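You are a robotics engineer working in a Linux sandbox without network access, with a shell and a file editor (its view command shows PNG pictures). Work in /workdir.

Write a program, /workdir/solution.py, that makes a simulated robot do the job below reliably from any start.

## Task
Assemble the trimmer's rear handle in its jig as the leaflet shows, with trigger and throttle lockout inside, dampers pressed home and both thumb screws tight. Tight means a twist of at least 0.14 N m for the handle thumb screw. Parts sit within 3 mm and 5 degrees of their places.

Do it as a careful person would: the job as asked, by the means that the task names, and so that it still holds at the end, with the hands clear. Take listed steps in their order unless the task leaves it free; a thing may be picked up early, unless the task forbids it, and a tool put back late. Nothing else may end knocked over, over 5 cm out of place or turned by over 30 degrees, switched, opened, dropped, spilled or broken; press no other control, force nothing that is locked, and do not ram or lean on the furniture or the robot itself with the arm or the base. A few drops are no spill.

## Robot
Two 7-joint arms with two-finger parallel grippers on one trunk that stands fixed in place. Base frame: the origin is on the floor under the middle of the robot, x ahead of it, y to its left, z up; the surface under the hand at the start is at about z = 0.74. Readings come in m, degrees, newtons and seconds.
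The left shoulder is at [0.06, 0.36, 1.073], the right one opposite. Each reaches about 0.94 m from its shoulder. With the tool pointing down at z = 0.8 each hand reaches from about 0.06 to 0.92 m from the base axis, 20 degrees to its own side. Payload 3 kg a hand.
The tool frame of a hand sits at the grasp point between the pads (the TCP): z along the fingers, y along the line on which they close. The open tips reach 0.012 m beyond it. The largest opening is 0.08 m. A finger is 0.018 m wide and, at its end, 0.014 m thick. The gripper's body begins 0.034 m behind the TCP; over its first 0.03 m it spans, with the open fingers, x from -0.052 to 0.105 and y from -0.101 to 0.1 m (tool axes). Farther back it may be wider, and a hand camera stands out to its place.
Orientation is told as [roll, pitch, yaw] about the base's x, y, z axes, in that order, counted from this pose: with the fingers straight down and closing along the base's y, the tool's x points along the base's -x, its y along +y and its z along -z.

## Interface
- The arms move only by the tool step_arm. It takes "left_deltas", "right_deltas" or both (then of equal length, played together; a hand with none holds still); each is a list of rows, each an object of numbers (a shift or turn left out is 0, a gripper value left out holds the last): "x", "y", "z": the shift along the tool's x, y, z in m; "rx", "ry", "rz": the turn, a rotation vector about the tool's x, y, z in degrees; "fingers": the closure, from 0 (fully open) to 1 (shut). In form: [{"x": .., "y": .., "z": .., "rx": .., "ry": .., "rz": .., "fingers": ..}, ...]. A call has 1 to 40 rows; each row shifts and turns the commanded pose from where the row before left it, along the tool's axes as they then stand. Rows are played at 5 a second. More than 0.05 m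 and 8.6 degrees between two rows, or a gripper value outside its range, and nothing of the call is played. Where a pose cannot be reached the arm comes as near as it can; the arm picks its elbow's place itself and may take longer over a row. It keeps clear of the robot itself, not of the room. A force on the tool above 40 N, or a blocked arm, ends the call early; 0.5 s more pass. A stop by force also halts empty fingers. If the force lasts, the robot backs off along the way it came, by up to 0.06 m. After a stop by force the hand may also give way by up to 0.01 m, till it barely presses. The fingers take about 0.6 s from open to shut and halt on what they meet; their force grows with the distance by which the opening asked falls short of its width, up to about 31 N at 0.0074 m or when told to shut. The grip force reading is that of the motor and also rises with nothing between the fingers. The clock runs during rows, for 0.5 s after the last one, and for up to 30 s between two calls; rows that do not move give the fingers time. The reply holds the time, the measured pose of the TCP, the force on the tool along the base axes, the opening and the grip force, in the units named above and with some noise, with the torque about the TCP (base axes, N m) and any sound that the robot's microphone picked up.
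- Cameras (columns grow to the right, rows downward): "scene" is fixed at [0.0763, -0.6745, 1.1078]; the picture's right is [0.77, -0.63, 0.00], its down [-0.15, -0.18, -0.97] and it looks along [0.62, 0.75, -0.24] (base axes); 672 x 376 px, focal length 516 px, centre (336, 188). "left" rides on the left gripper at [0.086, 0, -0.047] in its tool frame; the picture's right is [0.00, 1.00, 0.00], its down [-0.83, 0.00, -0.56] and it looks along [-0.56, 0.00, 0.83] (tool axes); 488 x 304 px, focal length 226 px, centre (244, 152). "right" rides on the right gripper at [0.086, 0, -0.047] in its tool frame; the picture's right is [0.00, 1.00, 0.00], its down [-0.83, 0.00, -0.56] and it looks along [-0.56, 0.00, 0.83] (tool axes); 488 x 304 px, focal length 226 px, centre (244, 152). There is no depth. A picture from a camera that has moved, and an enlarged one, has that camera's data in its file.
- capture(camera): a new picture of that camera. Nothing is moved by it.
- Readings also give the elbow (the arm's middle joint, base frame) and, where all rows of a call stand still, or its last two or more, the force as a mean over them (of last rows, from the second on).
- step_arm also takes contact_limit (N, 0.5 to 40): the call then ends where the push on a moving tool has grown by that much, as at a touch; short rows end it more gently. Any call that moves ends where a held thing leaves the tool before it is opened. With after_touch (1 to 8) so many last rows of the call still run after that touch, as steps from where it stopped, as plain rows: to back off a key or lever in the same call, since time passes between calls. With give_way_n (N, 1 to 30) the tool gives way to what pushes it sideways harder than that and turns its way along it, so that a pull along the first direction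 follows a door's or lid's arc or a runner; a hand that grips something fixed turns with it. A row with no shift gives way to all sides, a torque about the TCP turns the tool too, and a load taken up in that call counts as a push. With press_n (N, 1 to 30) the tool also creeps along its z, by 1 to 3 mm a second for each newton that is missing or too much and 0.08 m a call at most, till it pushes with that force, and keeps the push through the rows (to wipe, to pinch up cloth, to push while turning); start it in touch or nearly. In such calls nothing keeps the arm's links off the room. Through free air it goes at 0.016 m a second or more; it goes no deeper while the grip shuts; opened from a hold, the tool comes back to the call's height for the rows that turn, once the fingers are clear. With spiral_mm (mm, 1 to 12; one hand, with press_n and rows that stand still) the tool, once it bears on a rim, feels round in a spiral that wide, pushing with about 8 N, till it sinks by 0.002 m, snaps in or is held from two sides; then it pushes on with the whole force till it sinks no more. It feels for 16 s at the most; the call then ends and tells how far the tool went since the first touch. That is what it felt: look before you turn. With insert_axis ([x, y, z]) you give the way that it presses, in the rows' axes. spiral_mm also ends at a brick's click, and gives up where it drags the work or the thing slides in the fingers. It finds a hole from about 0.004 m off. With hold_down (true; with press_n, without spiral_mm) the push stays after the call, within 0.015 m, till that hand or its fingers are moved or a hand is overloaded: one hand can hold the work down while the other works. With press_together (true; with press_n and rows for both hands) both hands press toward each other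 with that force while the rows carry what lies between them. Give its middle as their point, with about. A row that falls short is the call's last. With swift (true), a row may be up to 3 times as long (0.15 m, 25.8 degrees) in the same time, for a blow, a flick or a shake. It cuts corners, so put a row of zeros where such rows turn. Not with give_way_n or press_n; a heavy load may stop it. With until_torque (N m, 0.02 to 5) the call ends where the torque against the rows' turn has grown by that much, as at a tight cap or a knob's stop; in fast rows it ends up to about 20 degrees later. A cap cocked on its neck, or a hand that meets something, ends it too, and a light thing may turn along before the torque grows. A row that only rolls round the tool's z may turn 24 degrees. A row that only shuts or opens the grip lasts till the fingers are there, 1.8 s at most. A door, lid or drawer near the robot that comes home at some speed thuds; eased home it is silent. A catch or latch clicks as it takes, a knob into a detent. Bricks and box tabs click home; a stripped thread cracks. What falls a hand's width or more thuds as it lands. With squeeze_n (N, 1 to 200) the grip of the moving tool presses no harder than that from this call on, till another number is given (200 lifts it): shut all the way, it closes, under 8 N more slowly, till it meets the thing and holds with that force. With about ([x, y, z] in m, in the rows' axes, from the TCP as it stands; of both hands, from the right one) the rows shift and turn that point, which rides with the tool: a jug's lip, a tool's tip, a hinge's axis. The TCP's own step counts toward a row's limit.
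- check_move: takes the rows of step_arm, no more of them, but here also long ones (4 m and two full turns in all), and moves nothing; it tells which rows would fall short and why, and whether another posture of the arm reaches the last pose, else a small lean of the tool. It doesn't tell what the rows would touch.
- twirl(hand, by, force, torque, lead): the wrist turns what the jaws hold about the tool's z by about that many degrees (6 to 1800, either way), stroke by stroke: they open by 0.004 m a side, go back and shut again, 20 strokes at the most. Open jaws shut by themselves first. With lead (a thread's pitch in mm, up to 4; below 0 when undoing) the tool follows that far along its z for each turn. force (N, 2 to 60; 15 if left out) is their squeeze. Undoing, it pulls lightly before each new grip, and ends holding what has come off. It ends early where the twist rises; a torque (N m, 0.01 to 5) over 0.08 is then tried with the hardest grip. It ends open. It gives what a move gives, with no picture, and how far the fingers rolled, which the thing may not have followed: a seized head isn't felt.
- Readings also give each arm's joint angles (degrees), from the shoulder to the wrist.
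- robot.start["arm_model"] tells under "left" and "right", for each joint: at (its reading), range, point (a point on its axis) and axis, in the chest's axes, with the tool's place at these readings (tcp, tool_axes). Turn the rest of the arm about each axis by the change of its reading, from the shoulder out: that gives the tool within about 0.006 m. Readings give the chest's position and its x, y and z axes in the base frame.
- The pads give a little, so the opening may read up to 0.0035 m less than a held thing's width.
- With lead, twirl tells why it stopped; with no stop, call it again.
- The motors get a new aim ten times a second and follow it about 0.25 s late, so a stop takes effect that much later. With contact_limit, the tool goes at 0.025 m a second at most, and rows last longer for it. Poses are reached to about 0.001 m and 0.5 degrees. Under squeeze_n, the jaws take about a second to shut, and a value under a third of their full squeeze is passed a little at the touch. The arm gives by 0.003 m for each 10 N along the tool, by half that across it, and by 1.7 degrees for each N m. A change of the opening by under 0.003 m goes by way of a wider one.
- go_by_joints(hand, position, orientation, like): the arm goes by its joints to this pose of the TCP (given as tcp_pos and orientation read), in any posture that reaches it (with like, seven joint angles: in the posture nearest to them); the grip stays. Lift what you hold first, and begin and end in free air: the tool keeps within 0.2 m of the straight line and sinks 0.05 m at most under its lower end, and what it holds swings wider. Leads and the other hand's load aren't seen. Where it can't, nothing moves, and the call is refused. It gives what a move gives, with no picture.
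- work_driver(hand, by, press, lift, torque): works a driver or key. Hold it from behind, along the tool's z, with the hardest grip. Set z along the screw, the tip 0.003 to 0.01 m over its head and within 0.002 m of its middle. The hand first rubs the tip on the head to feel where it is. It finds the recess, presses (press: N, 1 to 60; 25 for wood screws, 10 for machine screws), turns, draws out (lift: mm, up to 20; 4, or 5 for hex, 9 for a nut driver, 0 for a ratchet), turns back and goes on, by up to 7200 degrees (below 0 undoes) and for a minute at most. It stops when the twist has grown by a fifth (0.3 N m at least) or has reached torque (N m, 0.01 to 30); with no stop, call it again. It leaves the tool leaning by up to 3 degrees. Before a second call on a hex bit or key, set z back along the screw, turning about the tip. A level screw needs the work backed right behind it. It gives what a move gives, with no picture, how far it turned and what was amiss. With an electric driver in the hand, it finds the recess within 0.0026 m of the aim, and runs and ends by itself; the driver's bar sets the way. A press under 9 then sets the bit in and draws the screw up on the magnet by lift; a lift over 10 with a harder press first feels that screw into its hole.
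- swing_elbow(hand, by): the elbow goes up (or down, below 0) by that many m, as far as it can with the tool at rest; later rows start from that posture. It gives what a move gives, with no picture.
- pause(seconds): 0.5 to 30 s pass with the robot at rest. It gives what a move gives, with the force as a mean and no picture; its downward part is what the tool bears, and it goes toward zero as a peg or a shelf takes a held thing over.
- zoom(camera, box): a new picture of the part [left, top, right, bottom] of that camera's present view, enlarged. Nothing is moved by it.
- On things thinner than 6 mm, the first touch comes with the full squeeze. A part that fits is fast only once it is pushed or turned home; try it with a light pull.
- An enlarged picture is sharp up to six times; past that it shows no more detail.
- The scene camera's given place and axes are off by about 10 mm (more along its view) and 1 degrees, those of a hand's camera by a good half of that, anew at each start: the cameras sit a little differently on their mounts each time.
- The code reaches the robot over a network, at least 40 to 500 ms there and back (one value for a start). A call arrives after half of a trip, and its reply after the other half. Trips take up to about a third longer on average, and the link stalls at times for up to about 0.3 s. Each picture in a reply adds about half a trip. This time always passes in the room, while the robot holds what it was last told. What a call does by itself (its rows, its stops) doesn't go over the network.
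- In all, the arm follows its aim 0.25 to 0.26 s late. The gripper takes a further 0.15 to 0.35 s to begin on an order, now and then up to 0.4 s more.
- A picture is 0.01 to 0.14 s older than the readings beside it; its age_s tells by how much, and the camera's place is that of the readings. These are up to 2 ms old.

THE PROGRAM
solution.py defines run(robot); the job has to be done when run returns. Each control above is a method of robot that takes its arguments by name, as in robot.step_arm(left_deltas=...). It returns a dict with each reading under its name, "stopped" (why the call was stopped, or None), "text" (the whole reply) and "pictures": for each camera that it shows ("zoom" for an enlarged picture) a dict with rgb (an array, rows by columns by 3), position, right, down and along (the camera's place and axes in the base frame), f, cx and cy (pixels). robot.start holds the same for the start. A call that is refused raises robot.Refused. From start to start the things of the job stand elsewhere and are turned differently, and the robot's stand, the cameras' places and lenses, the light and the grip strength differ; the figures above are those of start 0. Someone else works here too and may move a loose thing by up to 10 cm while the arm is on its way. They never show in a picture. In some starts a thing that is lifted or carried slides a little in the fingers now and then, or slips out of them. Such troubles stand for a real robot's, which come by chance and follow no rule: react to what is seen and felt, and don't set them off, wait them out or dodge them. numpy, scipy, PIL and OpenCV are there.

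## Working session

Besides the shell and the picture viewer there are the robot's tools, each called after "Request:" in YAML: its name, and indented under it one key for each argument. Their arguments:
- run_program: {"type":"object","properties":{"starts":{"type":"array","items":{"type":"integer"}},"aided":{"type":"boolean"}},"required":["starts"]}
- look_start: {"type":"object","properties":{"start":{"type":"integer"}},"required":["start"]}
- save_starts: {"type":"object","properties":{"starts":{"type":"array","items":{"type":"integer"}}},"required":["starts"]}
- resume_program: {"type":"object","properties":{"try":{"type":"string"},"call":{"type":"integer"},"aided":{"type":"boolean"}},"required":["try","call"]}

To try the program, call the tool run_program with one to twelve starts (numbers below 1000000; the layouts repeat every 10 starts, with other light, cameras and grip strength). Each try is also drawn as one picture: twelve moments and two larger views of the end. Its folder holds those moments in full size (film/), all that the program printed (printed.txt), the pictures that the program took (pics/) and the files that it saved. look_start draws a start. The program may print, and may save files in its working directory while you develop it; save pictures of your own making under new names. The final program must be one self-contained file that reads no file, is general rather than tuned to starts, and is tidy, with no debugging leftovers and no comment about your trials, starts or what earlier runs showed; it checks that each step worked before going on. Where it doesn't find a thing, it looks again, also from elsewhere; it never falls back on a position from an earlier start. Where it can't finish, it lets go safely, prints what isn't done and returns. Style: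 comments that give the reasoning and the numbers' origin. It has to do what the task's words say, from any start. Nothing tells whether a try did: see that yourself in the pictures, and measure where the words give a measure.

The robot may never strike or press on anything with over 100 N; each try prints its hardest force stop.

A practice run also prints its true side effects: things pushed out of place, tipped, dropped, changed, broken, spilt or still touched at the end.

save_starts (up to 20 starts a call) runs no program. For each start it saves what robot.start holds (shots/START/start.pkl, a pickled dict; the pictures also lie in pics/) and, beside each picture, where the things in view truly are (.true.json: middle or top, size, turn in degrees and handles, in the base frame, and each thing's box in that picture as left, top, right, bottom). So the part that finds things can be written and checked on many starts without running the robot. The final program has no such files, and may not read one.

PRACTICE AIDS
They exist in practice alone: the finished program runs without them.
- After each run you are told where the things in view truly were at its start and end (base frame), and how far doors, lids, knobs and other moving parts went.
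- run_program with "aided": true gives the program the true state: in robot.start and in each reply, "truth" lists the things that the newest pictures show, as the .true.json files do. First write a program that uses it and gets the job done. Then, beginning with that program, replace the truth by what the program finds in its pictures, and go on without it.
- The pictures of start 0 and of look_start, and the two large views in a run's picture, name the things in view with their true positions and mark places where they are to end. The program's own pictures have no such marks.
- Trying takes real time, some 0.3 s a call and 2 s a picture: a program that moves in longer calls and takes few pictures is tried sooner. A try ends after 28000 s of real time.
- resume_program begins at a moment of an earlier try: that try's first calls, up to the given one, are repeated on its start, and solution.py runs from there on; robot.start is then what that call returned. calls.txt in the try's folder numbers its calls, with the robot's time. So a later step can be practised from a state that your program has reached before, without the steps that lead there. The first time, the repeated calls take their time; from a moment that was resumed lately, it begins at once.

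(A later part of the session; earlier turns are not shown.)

```bash
cd /workdir; cat src/f_bench.py
```

```text
# ---------------------------------------------------------------- the bench and what lies on it

PLAIN, FAINT = 0.55, 0.4  # scores of a part that is seen for sure, and of the least that is worth a try


def wall_top(points):
    """Which silhouette points of the lower shell lie on its wall's top, away from gaps and shadows."""
    return (points[:, 2] > WALL - 0.1) & ~in_gap(points)


class Part:
    """A part, and where it was last seen or held."""

    def __init__(self, kind, pose, lost=False):
        self.kind, self.pose = kind, pose
        self.lost = lost  # it is no longer there
        self.upright = True  # it stands squarely on the table, the board or its seat
        self.seat, self.done = None, False  # its seat in the jig's frame once it is there; whether that is checked
        self.failed, self.refusals = [], 0  # grips that haven't worked on it; how often none was found
        self.misses, self.drags = 0, []  # grips that have missed it where it is; the places it was to be dragged to

    @property
    def points(self):
        return carry(self.pose, self.kind.points)

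    @property
    def middle(self):
        return carry(self.pose, self.kind.solid.middle)

    def mask(self, view):
        return self.kind.solid.mask(view, inv(view.camera) @ self.pose)


class Bench:
    # Where each camera looks straight down, so that the views together cover all that the arms reach.
    SCAN = {"right": [(680, -420), (820, -280), (680, -120)], "left": [(680, 310), (820, 170), (680, 40)]}

    def __init__(self, arms):
        self.arms, self.jig, self.parts = arms, None, []
        self.footprints, self.strangeness = Heights(), []
        self.others = self.bare = None

    @property
    def table(self):
        return self.jig[2, 3] - BOARD

    @property
    def known(self):
        return [part for part in self.parts if not part.lost]

    def use(self, arm):
        for other in self.arms:
            if other is not arm:
                other.park()

    def arms_by_distance(self, point):
        return sorted(self.arms, key=lambda arm: np.linalg.norm(arm.shoulder - point))

    def scan(self, shift=0, times=2):
        """Wide views straight down on the whole bench."""
        views = []
        for arm in reversed(self.arms):
            self.use(arm)
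            own = []
            for x, y in self.SCAN[arm.side]:
                arm.travel(eye_on(np.array([x - abs(shift), y + shift, TABLE]), 180, 34, 330), opening=80)
                own.append(arm.look_wide(times))
            if arm.table_colour is None:
                # Bare table is most of what lies in front of the robot.
                spots = np.array([(x, y, TABLE) for x in range(600, 930, 5) for y in range(-450, 200, 5)])
                arm.table_colour = np.median(np.vstack([
                    sample(chroma(View.joined(view.tiles)), view.project(spots))[view.contains(view.project(spots)), :2]
                    for view in own]), 0)
            views += own
        return views

    @staticmethod
    def find_jig(views):
        """The two shells have one outline; the lower one has the brass nuts."""
        rings = np.vstack([np.c_[circle(4.5, x, y), np.full(32, WALL)] for x, y in INSERTS])
        found = []
        for view in views:
            for score, pose in detect(LOWER_SHELL, view, TABLE + BOARD):
                pose, _ = refine(LOWER_SHELL, [view], pose, 10, (8, 8, 1, 0.01, 0.01, 8))
                brass = np.nan_to_num(sample(view.likeness("brass"), view.project(carry(pose, rings)))).mean()
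                note('jig?', score, brass, as_six(pose))
                if brass > 0.5:
                    found.append((score + brass, pose))
        if not found:
            raise Trouble("the lower shell isn't seen")
        return max(found, key=first)[1]

    def calibrate(self, arm, jig):
        """Looks at both ends of the lower shell from several sides, and fits the camera's mount and the
        jig's pose at once. The first arm to do so fixes the jig's pose."""
        self.use(arm)
        corners = carry(jig, LOWER_SHELL.solid.vertices)
        views = []
        for end, turn, pitch in ((1, 180, 34), (-1, 170, 10), (1, 130, 4), (-1, 70, 10), (1, 10, 4), (-1, -50, 16)):
            point = carry(jig, (-5 + 65 * end, -5, WALL))
            arm.travel(arm.viewpoint(point, turn, pitch, 190), opening=80)
            views.append(arm.look(corners[np.linalg.norm(corners - point, axis=1) < 110], 0))
        # Two more from opposite sides, with the shell as near as a held part will be.
        for turn in (90, -90):
            pose = hand(*carry(jig, (0, -45, PIN_TOP + 20)), yaw_of(jig) + turn)
            if arm.reaches(pose):
                arm.travel(pose)
                views.append(arm.look(carry(jig, [(0, -45, WALL)]), 45))
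        arm.offset = np.mean([view.offset for view in views], 0)

        def solve(jig, mount, reach, height):
            def in_cameras(x):
                return [inv(view.nominal @ mount @ nudge(x[:6])) @ jig @ frame(*x[6:]) for view in views]

            # The task gives the mount's error as some 6 mm and 0.6 degrees.
            x, share = fit(LOWER_SHELL, views, in_cameras, (6, 6, 8, 1, 1, 1, 10, 10, height, 3), reach, wall_top)
            note('calibrated', arm.side, as_six(mount @ nudge(x[:6])), as_six(jig @ frame(*x[6:])), share)
            if share < 0.3:
                raise Trouble("the lower shell doesn't fit its pictures")
            return jig @ frame(*x[6:]), mount @ nudge(x[:6])

        jig, mount = solve(jig, np.eye(4), 20, 3)
        if self.jig is None:
            self.jig, arm.mount = solve(self.touch_board(arm, jig), mount, 4, 0.05)
        else:
            _, arm.mount = solve(self.jig, mount, 4, 0.05)
        arm.calibrated = True

    @staticmethod
    def touch_board(arm, jig):
        """Pictures from above hardly tell a higher board from a lower camera; a touch through the shell's
        window does. Returns the jig's pose at the height that was felt."""
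        touch = min((hand(*carry(jig, (0, -12, 12)), yaw_of(jig) + turn) for turn in (90, -90)),
                    key=lambda pose: abs(arm.twist(pose)))
        sunk = arm.feel(touch)
        if abs(sunk) > 8:
            raise Trouble("the jig's board isn't felt where it is seen")
        return raised(jig, -sunk)

    def survey(self, shift):
        """Finds the jig, calibrates the cameras on it, and finds the parts."""
        views = self.scan(shift)
        jig = self.find_jig(views)
        for arm in self.arms_by_distance(jig[:3, 3]):
            if not arm.calibrated:
                self.calibrate(arm, jig if self.jig is None else self.jig)
        # Of two parts that look alike the larger or plainer one comes first, and can't be found twice.
        self.parts = []
        for kind in (UPPER_SHELL, LOCKOUT, TRIGGER, SWITCH, GUIDE, DAMPER, SCREW, SPRING):
            count = sum(kind is other for other, _ in STEPS)
            found = self.candidates(kind, views)[:count]
            self.parts += [Part(kind, pose) for pose in found]
            self.parts += [Part(kind, self.jig, lost=True) for _ in range(count - len(found))]
        self.map_bench(views)

    def conceal(self, views, sought=None):
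        """Marks in the views the known things, each under the colour of what it might be taken for. If the
        upper shell is sought, it may well lie on the lower one."""
        for view in views:
            to_camera = inv(view.camera)
            masks = {"dark grey": LOWER_SHELL.solid.mask(view, to_camera @ self.jig) * (sought is not UPPER_SHELL),
                     "yellow": NUTS.mask(view, to_camera @ self.jig), "parts": np.zeros(view.shape, np.uint8)}
            for part in self.known:
                masks[part.kind.colour] = masks.get(part.kind.colour, 0) | part.mask(view)
                if part.kind is UPPER_SHELL:
                    view.lid = LID.mask(view, to_camera @ part.pose) > 0
                elif part.seat is None or part.kind is SCREW:
                    masks["parts"] |= part.mask(view)
            view.explained = {colour: cv2.dilate(mask, np.ones((5, 5))) > 0 for colour, mask in masks.items()}
            view.explained["knob"] = view.explained["dark grey"] & ~view.lid | view.explained["parts"]
        return views

    def search(self, part):
        """Finds a lost part: round where it last was, then all over the bench."""
        kind, last = part.kind, np.r_[part.middle[:2], self.table + 15]
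        arm = self.arms_by_distance(last)[0]
        times = 4 if kind is SPRING else 2  # its turns show only when it is much enlarged

        def nearby():
            self.use(arm)
            for turn, pitch in ((180, 34), (70, 16)):
                arm.travel(arm.viewpoint(last, turn, pitch, 240), opening=80)
                yield arm.look_wide(times)

        tried = []
        for look in (nearby, lambda: self.scan(0, times), lambda: self.scan(50, times)):
            views = list(look())
            points = [carry(pose, kind.solid.middle) for pose in self.candidates(kind, views)[:2]]
            points += [point for _, point in sorted(self.strays(kind, self.conceal(views), last) + [(0.25, last)], key=first)[::-1]]
            while points and not any(score > PLAIN for _, score, _ in tried):
                point = points.pop(0)
                if all(np.linalg.norm(point - other) > 4 + 0.2 * kind.solid.radius for other, _, _ in tried):
                    score, pose = self.locate(kind.fallen, point)
                    tried.append((point, score, pose))
                    if score > FAINT:  # it may have been at the edge of the pictures
                        points.insert(0, carry(pose, kind.solid.middle))
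            _, score, pose = max(tried, key=operator.itemgetter(1))
            if score > PLAIN:
                break
        if score < FAINT:
            raise Missing(f"the {kind.name} is nowhere to be seen")
        self.settle(part, pose)
        self.map_bench(views)

    def strays(self, kind, views, last):
        """The places where the views agree on a patch of the part's colour that nothing known explains,
        a little over the table or the jig, as (score, point). Those near its last place and on bare ground count most."""
        ground = np.mgrid[480:1000:2.5, -700:600:2.5].reshape(2, -1).T
        ground = np.c_[ground, Heights().stamp(JIG, self.jig).at(ground).clip(self.table, self.jig[2, 3])]
        ground = ground[(Heights(self.others).at(ground) < self.table + TALLEST + 1)
                        & (carry(inv(self.jig), ground)[:, 1] > -FRONT - 10)]
        rises = np.array([5, 9, 13, 18, 24, 31, 39, 48, 57])
        highest = np.where(np.linalg.norm(ground - self.jig[:3, 3], axis=1) < 160, 57, 31 if kind is SCREW else 24)
        spots, seen = ground[:, None] + rises[:, None] * (0, 0, 1), []
        for view in views:
            scale = view.scale(view.on_level(view.centre, self.table))
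            likeness = cv2.GaussianBlur(np.nan_to_num(view.likeness(kind.fallen.colour)), (0, 0), 0.35 * kind.solid.radius * scale)
            likeness[view.fingers()] = np.nan
            seen.append(np.vstack([sample(likeness, view.project(some), np.nan) for some in np.array_split(spots, 4)]))
        scores = (np.nansum(seen, 0) / np.maximum(np.isfinite(seen).sum(0), 2) + np.nan_to_num(np.fmin.reduce(seen))) / 2
        weights = (0.6 + 0.4 * Heights(self.bare).at(ground)) * (0.6 + 0.4 * np.exp(-np.linalg.norm(ground - last, axis=1) / 200))
        scores *= weights[:, None] * (1 - rises / 400) * (rises <= highest[:, None])
        found = []
        while scores.max() > 0.12 and len(found) < 4:
            point = spots[np.unravel_index(scores.argmax(), scores.shape)]
            found.append((scores.max(), point))
            note('  stray', point, scores.max())
            scores[np.linalg.norm(ground[:, :2] - point[:2], axis=1) < kind.solid.radius + 8] = 0
        return found

    def look_round(self, arm, point, radius, sides=((150, 34), (140, 0), (30, 0))):
        """Close views of a place: straight down, and aslant from two sides."""
        self.use(arm)
        corners, views = point + radius * np.vstack([np.eye(3), -np.eye(3)]), []
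        for turn, pitch in sides:
            arm.travel(arm.viewpoint(point, turn, pitch, 160 + radius / 2), opening=80)
            views.append(arm.look(corners))
        return views

    def locate(self, kind, point):
        """Looks closely for a lost part near the point; returns how well it is seen, and its pose."""
        heights = self.heights()
        views = self.conceal(self.look_round(self.arms_by_distance(point)[0], point, 1.3 * kind.solid.radius + 8), kind)
        score, pose = recognise(kind, views, point, heights)
        if kind is SPRING and (score < PLAIN or lean_of(pose) < 15):  # if it stands, its turns hardly show
            level = heights.at(circle(COIL, *point[:2])).min()
            for _, guess in detect_spring(views[0], level):
                standing, plain = spring_from_above(views[:1], guess)
                if plain > 0.3 and np.linalg.norm(guess[:2, 3] - point[:2]) < 15:
                    score, pose = 1.0, standing
        note('  located', kind.name, score, *(() if pose is None else (carry(pose, kind.solid.middle), 'lean', lean_of(pose), 'yaw', yaw_of(pose))))
        return score, pose

    def settle(self, part, pose):
        """Takes up the pose in which a lost part is seen."""
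        kind = part.kind
        if kind.reversible:
            # The way up can't be seen. Most likely it has toppled once, about a line that has stayed as it was.
            pose = max(pose, kind.overturned(pose), key=lambda one: 3 * one[2, 2] + (
                one[:3, 2] @ part.pose[:3, 2] if kind.round else np.trace(one[:3, :3].T @ part.pose[:3, :3])))
        level = eased(pose, kind.solid.middle, 180)
        levels = {UPPER_SHELL: [-BOARD, WALL], SCREW: [-BOARD]}.get(kind, [-BOARD, 0, FLOOR])
        drop = min((level[2, 3] - self.jig[2, 3] - z for z in levels), key=abs)
        part.upright = bool(lean_of(pose) < (2.5 if kind is UPPER_SHELL else 5 if kind.flat else 10) and abs(drop) < 2.5)
        part.pose, part.lost = raised(level, -drop) if part.upright else pose, False
        if kind is SCREW and not part.upright:
            self.settle_screw(part)
        note('  settled', kind.name, part.upright, part.middle, lean_of(part.pose), drop)

    def settle_screw(self, screw):
        """Pictures tell a screw's lean to ten degrees only. But it can stand in no other way than upright,
        and on anything level it lies at one and the same lean."""
        lean, middle = lean_of(screw.pose), SCREW.solid.middle
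        under = self.heights(screw).at(np.array([screw.middle, screw.pose[:3, 3]]))
        if lean < 15:
            screw.pose = eased(screw.pose, middle, lean)
            for x, y in INSERTS:  # it may be in its hole, and even turned in
                seat = self.jig @ frame(x, y, WALL)
                if np.linalg.norm(screw.pose[:2, 3] - seat[:2, 3]) < 4 and screw.pose[2, 3] < seat[2, 3] + 5:
                    screw.pose, screw.upright = seat, True
        elif abs(lean - SCREW_LEAN) < 16 and np.ptp(under) < 0.5 and abs(screw.middle[2] - under[0] - SCREW_REST) < 2.5:
            screw.pose = raised(eased(screw.pose, middle, lean - SCREW_LEAN), under[0] + SCREW_REST - screw.middle[2])

    def candidates(self, kind, views):
        """Poses in which the views show a further part of this kind on the table, the likeliest first."""
        found = []
        for view in views:
            explained = JIG.mask(view, inv(view.camera) @ self.jig)
            for part in self.known:
                explained |= part.mask(view)
            for score, pose in detect(kind, view, self.table):
                if explained[kind.solid.mask(view, inv(view.camera) @ pose) > 0].mean() < 0.4:
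                    found.append((score, pose, view))
        found.sort(key=lambda item: -item[0])
        places = []
        while found:
            score, pose, view = found[0]
            middle, close = carry(pose, kind.solid.middle), 6 + 0.3 * kind.solid.radius
            near = [np.linalg.norm(carry(other, kind.solid.middle) - middle) < close for _, other, _ in found]
            found = [item for item, same in zip(found, near) if not same]
            if self.on_bare_table(kind, pose, view):
                if kind is not SPRING:
                    pose = refine(kind, [view], pose, 4, (3, 3, 0.01, 0.01, 0.01, 6))[0]
                places.append((score + 0.1 * min(sum(near) - 1, 2), pose))
        places.sort(key=lambda place: -place[0])
        note(kind.name, [(round(float(s), 2), *p[:2, 3].round().astype(int).tolist(), round(yaw_of(p))) for s, p in places[:4]])
        return [pose for score, pose in places if score > (0.75 if kind is SPRING else 0.5)]

    @staticmethod
    def on_bare_table(kind, pose, view):
        """Whether there is table round the part, as there isn't round the leaflet's drawings."""
        size = view.scale(pose[:3, 3])
        distance = cv2.distanceTransform(1 - kind.solid.mask(view, inv(view.camera) @ pose), cv2.DIST_L2, 3)
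        around = (distance > 5 * size) & (distance < 15 * size) & ~view.fingers()
        a, b, _ = view.colours()
        return around.any() and (np.hypot(a, b)[around] < 0.15).mean() > 0.3

    def map_bench(self, views):
        """Notes where the table is bare, and how high the things that aren't parts may stand."""
        cells = np.stack(np.meshgrid(*[np.arange(0, n, 2.0) for n in Heights.SHAPE], indexing="ij"), -1)
        spots = np.dstack([cells + Heights.CORNER + 0.5, np.full(cells.shape[:2], self.table + 3)])
        for view in views:
            a, b, light = view.colours()
            picture = np.where(view.fingers(), np.nan, np.maximum(np.hypot(a, b) / 0.13, -light / 0.9))
            self.strangeness.append(sample(picture.astype(np.float32), view.project(spots), np.nan))
        strange = np.fmin.reduce(self.strangeness)  # table seen from one side is table
        self.footprints.stamp(JIG, self.jig)
        for part in self.known:
            self.footprints.stamp(part.kind.solid, part.pose)
        known = cv2.dilate(self.footprints.grid[::2, ::2], np.ones((9, 9))) > 0
        taken = cv2.morphologyEx(((strange > 1) & ~known).astype(np.uint8), cv2.MORPH_OPEN, np.ones((2, 2)))
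        taken = cv2.morphologyEx(taken, cv2.MORPH_CLOSE, np.ones((9, 9))) > 0
        x = spots[..., 0]
        on_bench = carry(inv(self.jig), spots)[..., 1] > -FRONT
        bare = ~taken & (np.isfinite(strange) | known) & on_bench
        # Behind the last bare spot of each strip stands the leaflet.
        back = np.maximum(np.where(bare, x, 0).max(0), self.jig[0, 3] + 120)
        heights = np.zeros(x.shape)
        count, labels = cv2.connectedComponents((taken & on_bench & (x < back)).astype(np.uint8))
        for thing in (labels == label for label in range(1, count)):
            size = sorted(cv2.minAreaRect(2 * np.argwhere(thing).astype(np.float32))[1])
            heights[thing] = BLOCK[2] if np.allclose(size, BLOCK[:2], atol=14) else TALLEST
        heights, self.bare = (np.kron(grid, np.ones((2, 2))).astype(np.float32) for grid in (self.table + heights, bare))
        self.others = np.maximum(heights, leaflet_from(back.repeat(2)), dtype=np.float32)
        for arm in self.arms:
            arm.room = Heights(self.others)

    def heights(self, without=None):
        heights = Heights(self.others).stamp(JIG, self.jig)
        for part in self.known:
            if part is not without:
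                heights.stamp(part.kind.solid, part.pose)
                if part.kind is SPRING and part.seat is not None:  # it has play on its pin, and turns at a touch
                    heights.stamp(disc(8.5, 0, 0, SPRING_TOP), part.pose)
        return heights

    def rests(self, part, heights):
        """Upright poses at a few spots, well apart, with bare table all round for the part and the fingers."""
        solid = part.kind.solid
        free = ((self.bare > 0) & (heights.grid < self.table + 1)).astype(np.uint8)
        room = Heights(cv2.distanceTransform(free, cv2.DIST_L2, 5))
        spots = np.mgrid[560:860:10, -450:400:10].reshape(2, -1).T
        spots = spots[room.at(spots) > min(solid.radius + 25, 65)]
        # In easy reach, but back from the table's edge, and on the way from the part to the jig.
        order = (np.maximum(spots[:, 0] - 700, 3 * (700 - spots[:, 0])) + 0.3 * np.linalg.norm(spots - part.middle[:2], axis=1)
                 + 0.5 * np.linalg.norm(spots - self.jig[:2, 3], axis=1)).argsort()
        chosen = []
        for spot in spots[order]:
            if all(np.linalg.norm(spot - other) > 55 for other in chosen):
                chosen.append(spot)
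        poses = [frame(*spot, self.table, yaw_of(self.jig) + yaw) @ frame(*-solid.middle[:2])
                 for spot in chosen[:12] for yaw in range(0, 360, 30)]
        return [pose for pose in poses if room.at(carry(pose, solid.vertices)).min() >= 12]

    def look_at_jig(self, arm):
        """Looks down on the jig. The lower shell has a millimetre of play in it, so it is measured anew."""
        self.use(arm)
        arm.travel(arm.viewpoint(carry(self.jig, (0, 0, WALL)), 165, 34, 180), opening=80)
        view = arm.look(carry(self.jig, LOWER_SHELL.solid.vertices))
        pose, share = refine(LOWER_SHELL, [view], self.jig, 3, (2, 2, 0.01, 0.01, 0.01, 1), trusted=wall_top,
                             heights=self.heights())
        note('  shell', as_six(pose), share, 'change', as_six(inv(self.jig) @ pose))
        if share > 0.5:
            self.jig = pose
        return view
```

```bash
cd /workdir; cat src/b_parts.py; cat src/d_arm.py
```

```text
# ---------------------------------------------------------------- the handle and its parts
# All sizes were measured on the parts by triangulation with the hand cameras. The jig's frame has x
# along the handle toward its dampers, y toward the lockout, and z = 0 on the board. Each part's frame
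# has its origin on its axis (or pivot) at its foot.

BOARD = 12.0  # the jig board's top over the table
FRONT = 215.0  # the bench reaches 224 mm from the jig's origin toward the robot
BLOCK = (44.0, 120.0, 26.0)  # the wooden screw block
TALLEST = 45.0  # of the other things within reach, the line head's housing is the tallest, at 42 mm
FLOOR = 4.0  # the lower shell's floor, on which the inner parts stand
WALL = 14.0  # the height of either shell
OUTLINE = divided(rounded([(x, y, 16) for x, y in [
    (101, -62), (101, 26), (66, 62), (-25, 52), (-92, 24), (-112, -14), (-109, -62)]]))
WINDOW = divided(rounded([(x, y, 11.5) for x, y in [
    (48, -38), (54, -9), (36, 20), (-19, 16), (-70, -6), (-84, -22), (-83, -38)]]))
WALL_GAPS = [(-55, 20, 30, 70), (19, 44, 5, 25), (77, 89, 35, 55), (95, 105, -25, -13)]  # x and y ranges
INSERTS = [(65, -19), (-96, -34)]  # the brass nuts for the thumb screws; their tops are level with the wall
PINS = [(80, 4), (80, -43), (0, 29), (40, 38), (-56, 20), (20, -50), (-84.5, 4.5)]
PIN_TOP = 23.0
# The shell's two pockets and the jig's six stops: x, y, yaw, length, width and top.
BLOCKS = [(91.5, -19, 0, 18, 18, WALL), (75, 35.5, -45.8, 26, 18, WALL), (43, 64, 6, 24, 10, 11), (-76, 35, 23, 24, 10, 11),
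          (-116, -29, 93, 24, 10, 11), (-68, -67, 0, 28, 10, 11), (60, -67, 0, 28, 10, 11), (106, 4.5, 90, 22, 10, 11)]


def in_gap(points):
    x, y = points[..., 0], points[..., 1]
    return np.any([(x > x0) & (x < x1) & (y > y0) & (y < y1) for x0, x1, y0, y1 in WALL_GAPS], 0)


def wall(outline):
    """Pieces of the 3 mm wall that runs inside an outline."""
    outer = divided(outline, 5)
    inner = inset(outer, 3)
    pieces = np.stack([outer, np.roll(outer, -1, 0), np.roll(inner, -1, 0), inner], 1)
    return [prism(piece, 0, WALL) for piece in pieces[~in_gap(pieces.mean(1))]]


NUTS = Solid(*[prism(circle(6, x, y, 12), FLOOR, WALL) for x, y in INSERTS])
JIG = Solid(prism(box(-130, 125, -88, 88), -BOARD, 0), prism(OUTLINE, 0, FLOOR, window=WINDOW),
            *wall(OUTLINE), *wall(inset(WINDOW, -3)), *NUTS.bodies,
            *[prism(circle(2.7, x, y, 8), 0, PIN_TOP) for x, y in PINS],
            *[carry(frame(x, y, 0, yaw), prism(box(-a / 2, a / 2, -b / 2, b / 2), 0, top)) for x, y, yaw, a, b, top in BLOCKS])


class Kind:
    """What is known of a sort of part.

    colour: its class in COLOURS.  entry: how far over its seat it first meets its pin or pocket.
    grips: (x, y, direction of closing, width, cost) of the places where the fingers may take it.
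    tips: heights of the fingertips over its foot; the higher one clears the lower shell's wall.
    marks: further (solid, colour) that it is known by.  traits: "round" if its outline is the same
    at any yaw, "any yaw" if its yaw doesn't matter, "reversible" if it looks the same upside down,
    "flat" if it is much wider than high.
    """

    def __init__(self, name, solid, colour, entry=0.0, grips=(), tips=(4.0, 11.5), marks=(), traits=()):
        self.name, self.solid, self.colour, self.entry = name, solid, colour, entry
        self.grips, self.tips, self.looks = grips, tips, [(solid, colour), *marks]
        self.round, self.any_yaw, self.reversible, self.flat = (
            trait in traits for trait in ("round", "any yaw", "reversible", "flat"))
        self.points = np.vstack([solid.vertices, (0, 0, 0)])  # with a screw's tip
        self.fallen = self  # what is looked for once it is lost

    def overturned(self, pose):
        """The pose upside down, with the same outline: the switch's button lies along y, the guide's rod along x."""
        middle = self.solid.middle
        return pose @ frame(*middle) @ np.diag([-1.0, 1, -1, 1] if middle[1] > 1 else [1.0, -1, -1, 1]) @ frame(*-middle)


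def all_round(width):
    return [(0, 0, direction, width, 0) for direction in range(0, 180, 15)]


def disc(radius, x, y, z):
    return Solid(prism(circle(radius, x, y), z - 0.05, z))


def lever(corners):
    return Solid(prism(rounded(corners), 0, 19, 0.5), prism(circle(7.95), 0, 19, 0.5))


LOWER_SHELL = Kind("lower shell", Solid(prism(OUTLINE, 0, WALL, window=WINDOW)), "grey",
                   marks=[(disc(6.2, x, y, WALL), "brass") for x, y in INSERTS])
DAMPER = Kind("damper", Solid(prism(circle(9), 0, 19, 1.4)), "blue", 17, all_round(18),
              traits=("round", "any yaw", "reversible"))
GUIDE = Kind("cable guide", Solid(prism(box(-6, 6, -6, 6), 0, 18, 0.3), rod(3.3, (0, 0, 8.9), 18.1, 0, 0.7)),
             "yellow", 11, [(0, 0, 90, 12, 0), (0, 0, 0, 12, 0), (6.05, 0, 0, 24.1, 8)], (4.0, 13.1), traits=("reversible",))
SWITCH = Kind("stop switch", Solid(prism(box(-9.9, 9.9, -6.5, 6.5), 0, 18, 0.3),
                                   prism(box(-4.8, 4.8, 5, 15.7), 2.6, 14.9, 0.8)),
              "red", 11, [(0, 0, 0, 20, 0), (0, 4.6, 90, 22.2, 6)], traits=("reversible",))
COIL, WIRE, PITCH, LEG, SPRING_TOP = 4.5, 0.65, 1.82, 6.0, 17.5  # the spring's upper leg leaves the coil on x, and runs along y
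# Pinched from other directions than these four, the spring turns in the fingers until it is in one of them.
SPRING = Kind("return spring", Solid(prism(circle(5.2), 0.4, 17.8, 0.5)), "striped", 20,
              [(0, 0, direction, 10.5, direction < 90) for direction in (22.5, 67.5, 112.5, 157.5)],
              traits=("round", "reversible"))
TRIGGER = Kind("trigger", lever([(-4.4, 8, 2), (-19, 2.1, 2), (-19.2, -25.8, 0), (-32.1, -36.7, 2),
                                 (-30.1, -44.9, 2), (-10.1, -41.1, 2), (0.9, -28.2, 2), (7.9, -1, 0)]),
               "yellow", 20, [(-21, -38.7, -49.8, 17.5, 1), (-6.5, -15, 0, 25, 0), (-12.7, -18.8, 56, 61.3, 12)],
               traits=("flat",))
LOCKOUT = Kind("throttle lockout", lever([(-7, 3.7, 0), (7, -3, 0), (17, 13, 0), (52, 23, 0), (64.9, 21.9, 0),
                                          (66, 13, 2), (74, 13.1, 2), (75, 47, 2), (40, 43.1, 2), (8.1, 25.3, 2)]),
               "red", 20, [(6.2, 9.8, -33.5, 15.3, 0), (33, 28.5, -68, 21, 1)], traits=("flat",))
UPPER_SHELL = Kind("upper shell", Solid(prism(OUTLINE, 0, WALL, 1.2, WINDOW)), "dark grey", 10,
                   [(x, -50, 90, 24, abs(x + 5) / 30) for x in (-60, -40, -20, 0, 25)]
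                   + [(-97, -30, 3, 26.5, 3), (76, -23, -6, 50, 3), (-50, 22, 113, 36, 2)], (1.8,),
                   marks=[(disc(3.2, x, y, WALL), "hole") for x, y in INSERTS], traits=("flat",))
KNOB = 24.0  # the shank's length, under the 10 mm high knob
SCREW = Kind("thumb screw", Solid(prism(circle(10.75), KNOB + 0.1, KNOB + 9.9, 0.3)), "dark grey", WALL, all_round(22),
             (KNOB - 4, KNOB + 1), traits=("round", "any yaw"))
SCREW_LEAN, SCREW_REST = 70.0, 12.2  # when it lies on its tip and the knob's rim: its lean, and the height of the knob's middle
# A screw that has fallen is looked for whole, with its collar and shank, but round the knob's middle.
FALLEN_SCREW = SCREW.fallen = Kind(SCREW.name, Solid(
    *SCREW.solid.bodies, prism(circle(5.3, sides=16), KNOB - 3, KNOB + 0.1), prism(circle(2.4, sides=12), 0, KNOB - 3),
    middle=SCREW.solid.middle), "knob", traits=("round",))
LID = Solid(prism(inset(OUTLINE, 3), WALL - 0.1, WALL, window=inset(WINDOW, -3)))  # the upper shell's flat top
LID_SPOTS = np.array([(x, y, WALL) for x, y in PINS])

# The leaflet's steps 2 to 9 (step 1, the lower shell, is in the jig): each part and its seat.
# A screw's seat is where it stands on its nut before it is turned.
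STEPS = [(DAMPER, frame(80, 4, FLOOR)), (DAMPER, frame(80, -43, FLOOR)),
         (GUIDE, frame(91.55, -18.9, FLOOR)), (SWITCH, frame(75.9, 36.6, FLOOR, -45.8)),
         (SPRING, frame(0, 29, FLOOR)), (TRIGGER, frame(40, 38, FLOOR)), (LOCKOUT, frame(-56, 20, FLOOR)),
         (UPPER_SHELL, frame(0, 0, WALL))] + [(SCREW, frame(x, y, WALL)) for x, y in INSERTS]


# ---------------------------------------------------------------- moving

FINGERS_DOWN = np.diag([-1.0, 1.0, -1.0, 1.0])
TABLE = 740.0
CRUISE = TABLE + 100  # the TCP's least height on the way: what it holds then clears the bench's tallest things


def note(*things):
    print(*things)


class Trouble(Exception):
    """A step did not go as planned; the job decides whether to try it again."""


class Missing(Exception):
    """The job can't be finished."""


def hand(x, y, z, yaw=0.0, pitch=0.0):
    """A tool pose. A positive pitch raises the camera's side and points the fingers that way."""
    return frame(x, y, z, yaw, pitch) @ FINGERS_DOWN


def pitch_of(tool):
    return math.degrees(math.atan2(tool[2, 0], -tool[2, 2]))


class Link:
    """The robot and its latest reply."""

    def __init__(self, robot):
        self.robot, self.reply, self.heard = robot, robot.start, ""

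    def call(self, control, **arguments):
        try:
            reply = getattr(self.robot, control)(**arguments)
        except self.robot.Refused as refusal:
            raise Trouble(f"{control} was refused: {refusal}") from refusal
        self.heard += str(reply.get("heard") or "")
        if "time_s" in reply:  # a picture comes without readings
            self.reply = reply
        return reply


class Arm:
    def __init__(self, link, side):
        self.link, self.side = link, side
        self.sign = 1 if side == "left" else -1
        self.shoulder = np.array([60.0, 360.0 * self.sign, 1073.0])
        self.mount = np.eye(4)  # the true camera in the frame of the told one
        self.offset = np.zeros(3)  # the told camera places are shifted so far against the tool's readings
        self.calibrated, self.table_colour = False, None
        self.held_width = None  # the opening's reading while a part is held
        self.cramped = False  # whether a move has fallen short since the posture was last set
        self.room = Heights(leaflet_from(915))  # until the bench is mapped: the nearest that the leaflet may stand

    def read(self, name):
        return self.link.reply[f"{self.side}_{name}"]

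    @property
    def pose(self):
        pose = frame(*(1000 * np.array(self.read("tcp_pos"))))
        pose[:3, :3] = Rotation.from_euler("xyz", self.read("orientation"), degrees=True).as_matrix()
        return pose @ FINGERS_DOWN

    @property
    def opening(self):
        return 1000 * self.read("opening")

    def stretch(self, tools):
        """The wrist's distance from the shoulder, 719 mm at the most by the arm's model: the wrist lies
        207 mm behind the TCP and 88 mm off the tool's axis."""
        axis = tools[..., :3, 2]
        flange = tools[..., :3, 3] - 207 * axis - self.shoulder
        along = (flange * axis).sum(-1)
        return np.hypot(np.linalg.norm(flange - along[..., None] * axis, axis=-1) - 88, along)

    def twist(self, tools):
        """The last joint's turn from the middle of its range, which ends 164 degrees either way."""
        bearing = np.arctan2(tools[..., 1, 3] - self.shoulder[1], tools[..., 0, 3] - self.shoulder[0])
        return wrap(np.degrees(np.arctan2(-tools[..., 0, 1], tools[..., 1, 1]) - bearing) + 45 * self.sign)

    def reaches(self, tools):
        return (self.stretch(tools) < 713) & (np.abs(self.twist(tools)) < 152)

    def rows(self, poses, step=45.0):
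        """Rows that lead in straight lines from the present pose through these."""
        rows, now = [], self.pose
        for pose in poses:
            change = as_six(inv(now) @ pose)
            count = int(max(np.linalg.norm(change[:3]) / step, np.linalg.norm(change[3:]) / 8)) + 1
            for k in range(count):
                shift = nudge(change * k / count)[:3, :3].T @ change[:3] / count / 1000
                rows.append(dict(zip(("x", "y", "z", "rx", "ry", "rz"), map(float, [*shift, *change[3:] / count]))))
            now = pose
        return rows

    def play(self, rows, **options):
        """Plays the rows; returns why they stopped early, or None."""
        for start in range(0, len(rows), 40):
            reply = self.link.call("step_arm", **{f"{self.side}_deltas": rows[start:start + 40]}, **options)
            if self.held_width and self.opening < min(self.held_width / 2, 6):
                self.held_width = None
                raise Trouble("the part has slipped out of the fingers")
            if reply["stopped"]:
                return reply["stopped"]
        return None

    def miss(self, pose):
        """How far the tool is from the pose: the shift along the base's axes, and the angle."""
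        return pose[:3, 3] - self.pose[:3, 3], np.linalg.norm(as_six(inv(self.pose) @ pose)[3:])

    def move(self, *poses, opening=None, step=45.0):
        """Moves through free air."""
        for _ in range(3):
            rows = self.rows(poses, step) + [{"z": 0.0}]
            if opening is not None:
                rows[0]["fingers"] = 1 - opening / 80
            stopped = self.play(rows)
            if stopped:
                raise Trouble(f"the {self.side} arm {stopped}")
            shift, angle = self.miss(poses[-1])
            if np.linalg.norm(shift) < 2.5 and angle < 1.5:
                return
            if np.linalg.norm(shift) > 25 or angle > 15:
                break
            poses = poses[-1:]
        self.cramped = True
        raise Trouble(f"the {self.side} arm fell {np.linalg.norm(shift):.0f} mm and {angle:.0f} degrees short")

    def lower(self, goal, limit):
        """Straight down to the goal in short rows; returns whether a touch of that force ended it."""
        stopped = self.play(self.rows([goal], 2.0) + [{"z": 0.0}], contact_limit=limit)
        note('    lower', self.miss(goal)[0], self.read('ft_force'), stopped and stopped[:40], self.link.reply.get('heard'))
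        return bool(stopped)

    def press(self, force, rows=({"z": 0.0},) * 10, **options):
        """Bears straight down with that force."""
        self.play(list(rows), press_n=force, insert_axis=[float(v) for v in -self.pose[2, :3]], **options)
        note('    pressed', force, options, self.read('ft_force'), self.link.reply.get('heard'), (self.link.reply['stopped'] or '')[28:130])

    def feel(self, touch, force=4):
        """Sets the shut fingertips down where a surface is expected; returns how much lower it is."""
        self.travel(raised(touch, 12), opening=0)
        if not self.lower(raised(touch, -10), 2):
            sunk = np.inf
        else:
            self.press(force)  # after a stop the hand backs off a little, so only now do the tips rest on it
            sunk = self.miss(touch)[0][2]
        self.move(raised(touch, 30))
        note('  felt', sunk)
        return sunk

    def align(self, pose, within, point=(0, 0, 0), tries=12):
        """Brings a point of the tool over its place. The joints stick and slip by about a millimetre,
        but the readings are ten times finer, so part of the miss is made up until it is small."""
        for _ in range(tries):
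            shift, angle = self.miss(pose)
            if np.linalg.norm((carry(pose, point) - carry(self.pose, point))[:2]) < within \
                    and abs(shift[2]) < 1 and angle < 0.7:
                return
            self.play(self.rows([self.pose @ nudge(0.6 * as_six(inv(self.pose) @ pose))]))

    def route(self, goal, load=None):
        """Poses up, across and down to the goal. The turn goes the way the last joint allows, and the
        way is drawn in where it would leave the reach or swing the load (points in the tool's frame)
        out toward the leaflet."""
        start = self.pose
        height = max(start[2, 3], goal[2, 3], CRUISE)
        bearings = [math.degrees(math.atan2(*(pose[:2, 3] - self.shoulder[:2])[::-1])) for pose in (start, goal)]
        turn = self.twist(goal) - self.twist(start) + bearings[1] - bearings[0]
        lean = pitch_of(goal) - pitch_of(start)
        distance = np.linalg.norm(goal[:2, 3] - start[:2, 3])
        if distance < 15 and abs(turn) < 10 and abs(lean) < 5:
            return [goal]
        poses = [raised(start, min(CRUISE, height) - start[2, 3])] if start[2, 3] < CRUISE - 5 else []
        low, high = max(start[2, 3], CRUISE), max(goal[2, 3], CRUISE)
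        count = int(max(distance / 42, math.hypot(turn, lean) / 7.5)) + 1
        for share in np.arange(1, count + 1) / count:
            x, y = start[:2, 3] + share * (goal[:2, 3] - start[:2, 3])
            pose = hand(x, y, low + share * (high - low), yaw_of(start) + share * turn, pitch_of(start) + share * lean)
            if load is not None:
                limit = max(carry(start, load)[:, 0].max(), carry(goal, load)[:, 0].max())
                pose[0, 3] -= max(0.0, carry(pose, load)[:, 0].max() - max(limit, 930))
            while self.stretch(pose) > 714 or pose[0, 3] > 700 and not self.room.clears(pose, 80, 10):
                pose[:2, 3] += 0.005 * (self.shoulder[:2] - pose[:2, 3])
            poses.append(pose)
        return poses + [goal]

    def travel(self, goal, load=None, opening=None):
        """With a load the arm goes at half its pace."""
        joints = np.abs(self.read("joint angles"))
        if load is None and (self.cramped or joints[2] > 70 or joints[4] > 135):
            self.unwind()
        self.move(*self.route(goal, load), opening=opening, step=45.0 if load is None else 22.5)

    def unwind(self):
        """Near the poses where two joints line up, the arm may wind itself toward their stops. High over
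        the bench's front edge it is set back to a plain posture: elbow up, third and fifth joint at zero."""
        note('  unwind', self.side, self.read('joint angles'))
        self.cramped, high = False, raised(self.pose, max(0, 980 - self.pose[2, 3]))
        high[0, 3] = min(high[0, 3], 660)
        self.play(self.rows([raised(self.pose, max(0, CRUISE - self.pose[2, 3])), high]))
        self.link.call("go_by_joints", hand=self.side, position=[0.6, 0.36 * self.sign, 1.0], orientation=[0, 0, 0],
                       like=[0, 10, 0, 120, 0, 50, 0])

    def viewpoint(self, point, turn, pitch, distance):
        """The reachable pose that looks at the point most nearly as asked. turn counts from the arm's
        bearing toward its own side; at 180 the camera is between the hand and the robot."""
        yaw = math.degrees(math.atan2(point[1] - self.shoulder[1], point[0] - self.shoulder[0])) - self.sign * turn
        options = [(abs(more) / 25 + abs(p - pitch) / 12 + (d - distance) / 60, eye_on(point, yaw + more, p, d))
                   for more in range(-90, 91, 15) for p in range(-20, 56, 6) for d in distance + np.arange(0, 181, 30)]
        for _, pose in sorted(options, key=first):
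            if self.reaches(pose) and self.stretch(pose) < 705 and pose[2, 3] > CRUISE and self.room.clears(pose, 80, 15):
                return pose
        raise Trouble(f"the {self.side} camera can't be turned on {np.round(point)}")

    def park(self):
        """Out of the other arm's way and out of the light, but not so near that the upper arm stands upright."""
        goal = hand(520, 620 * self.sign, 950, yaw_of(self.pose))
        goal = hand(*goal[:3, 3], yaw_of(goal) + np.clip(self.twist(goal), -120, 120) - self.twist(goal))
        if np.linalg.norm(self.miss(goal)[0]) > 20:
            self.travel(goal)

    def set_opening(self, opening, **options):
        self.play([{"fingers": float(np.clip(1 - opening / 80, 0, 1))}], **options)

    def look_wide(self, times=2):
        """The whole picture, enlarged so many times."""
        width, height = 488 // times, 304 // times
        return View(self, [(x, y, x + width, y + height) for y in range(0, 304, height) for x in range(0, 488, width)])

    def look(self, points, margin=6.0):
        """A picture enlarged as far as these points, with a margin in mm, still fit into it."""
        told = self.link.robot.start["pictures"][self.side]
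        camera = self.pose @ CAMERA @ self.mount
        seen = carry(inv(camera), points)
        pixels = Lens((304, 488), told["f"], (244, 152)).pixels(seen).clip(0, (488, 304))
        low, high = pixels.min(0), pixels.max(0)
        need = (high - low + 2 * margin * told["f"] / np.median(seen[:, 2])) / (61, 38)
        size = np.clip(np.ceil(need.max()), 1, 8) * np.array([61, 38])
        corner = np.round((low + high - size) / 2).clip(0, (488, 304) - size)
        return View(self, [(*corner, *corner + size)])


def eye_on(point, yaw, pitch, distance):
    """The tool pose whose camera looks straight at the point from that distance."""
    turned = hand(0, 0, 0, yaw, pitch)
    return frame(*(point - carry(turned @ CAMERA, (0, 0, distance)))) @ turned
```

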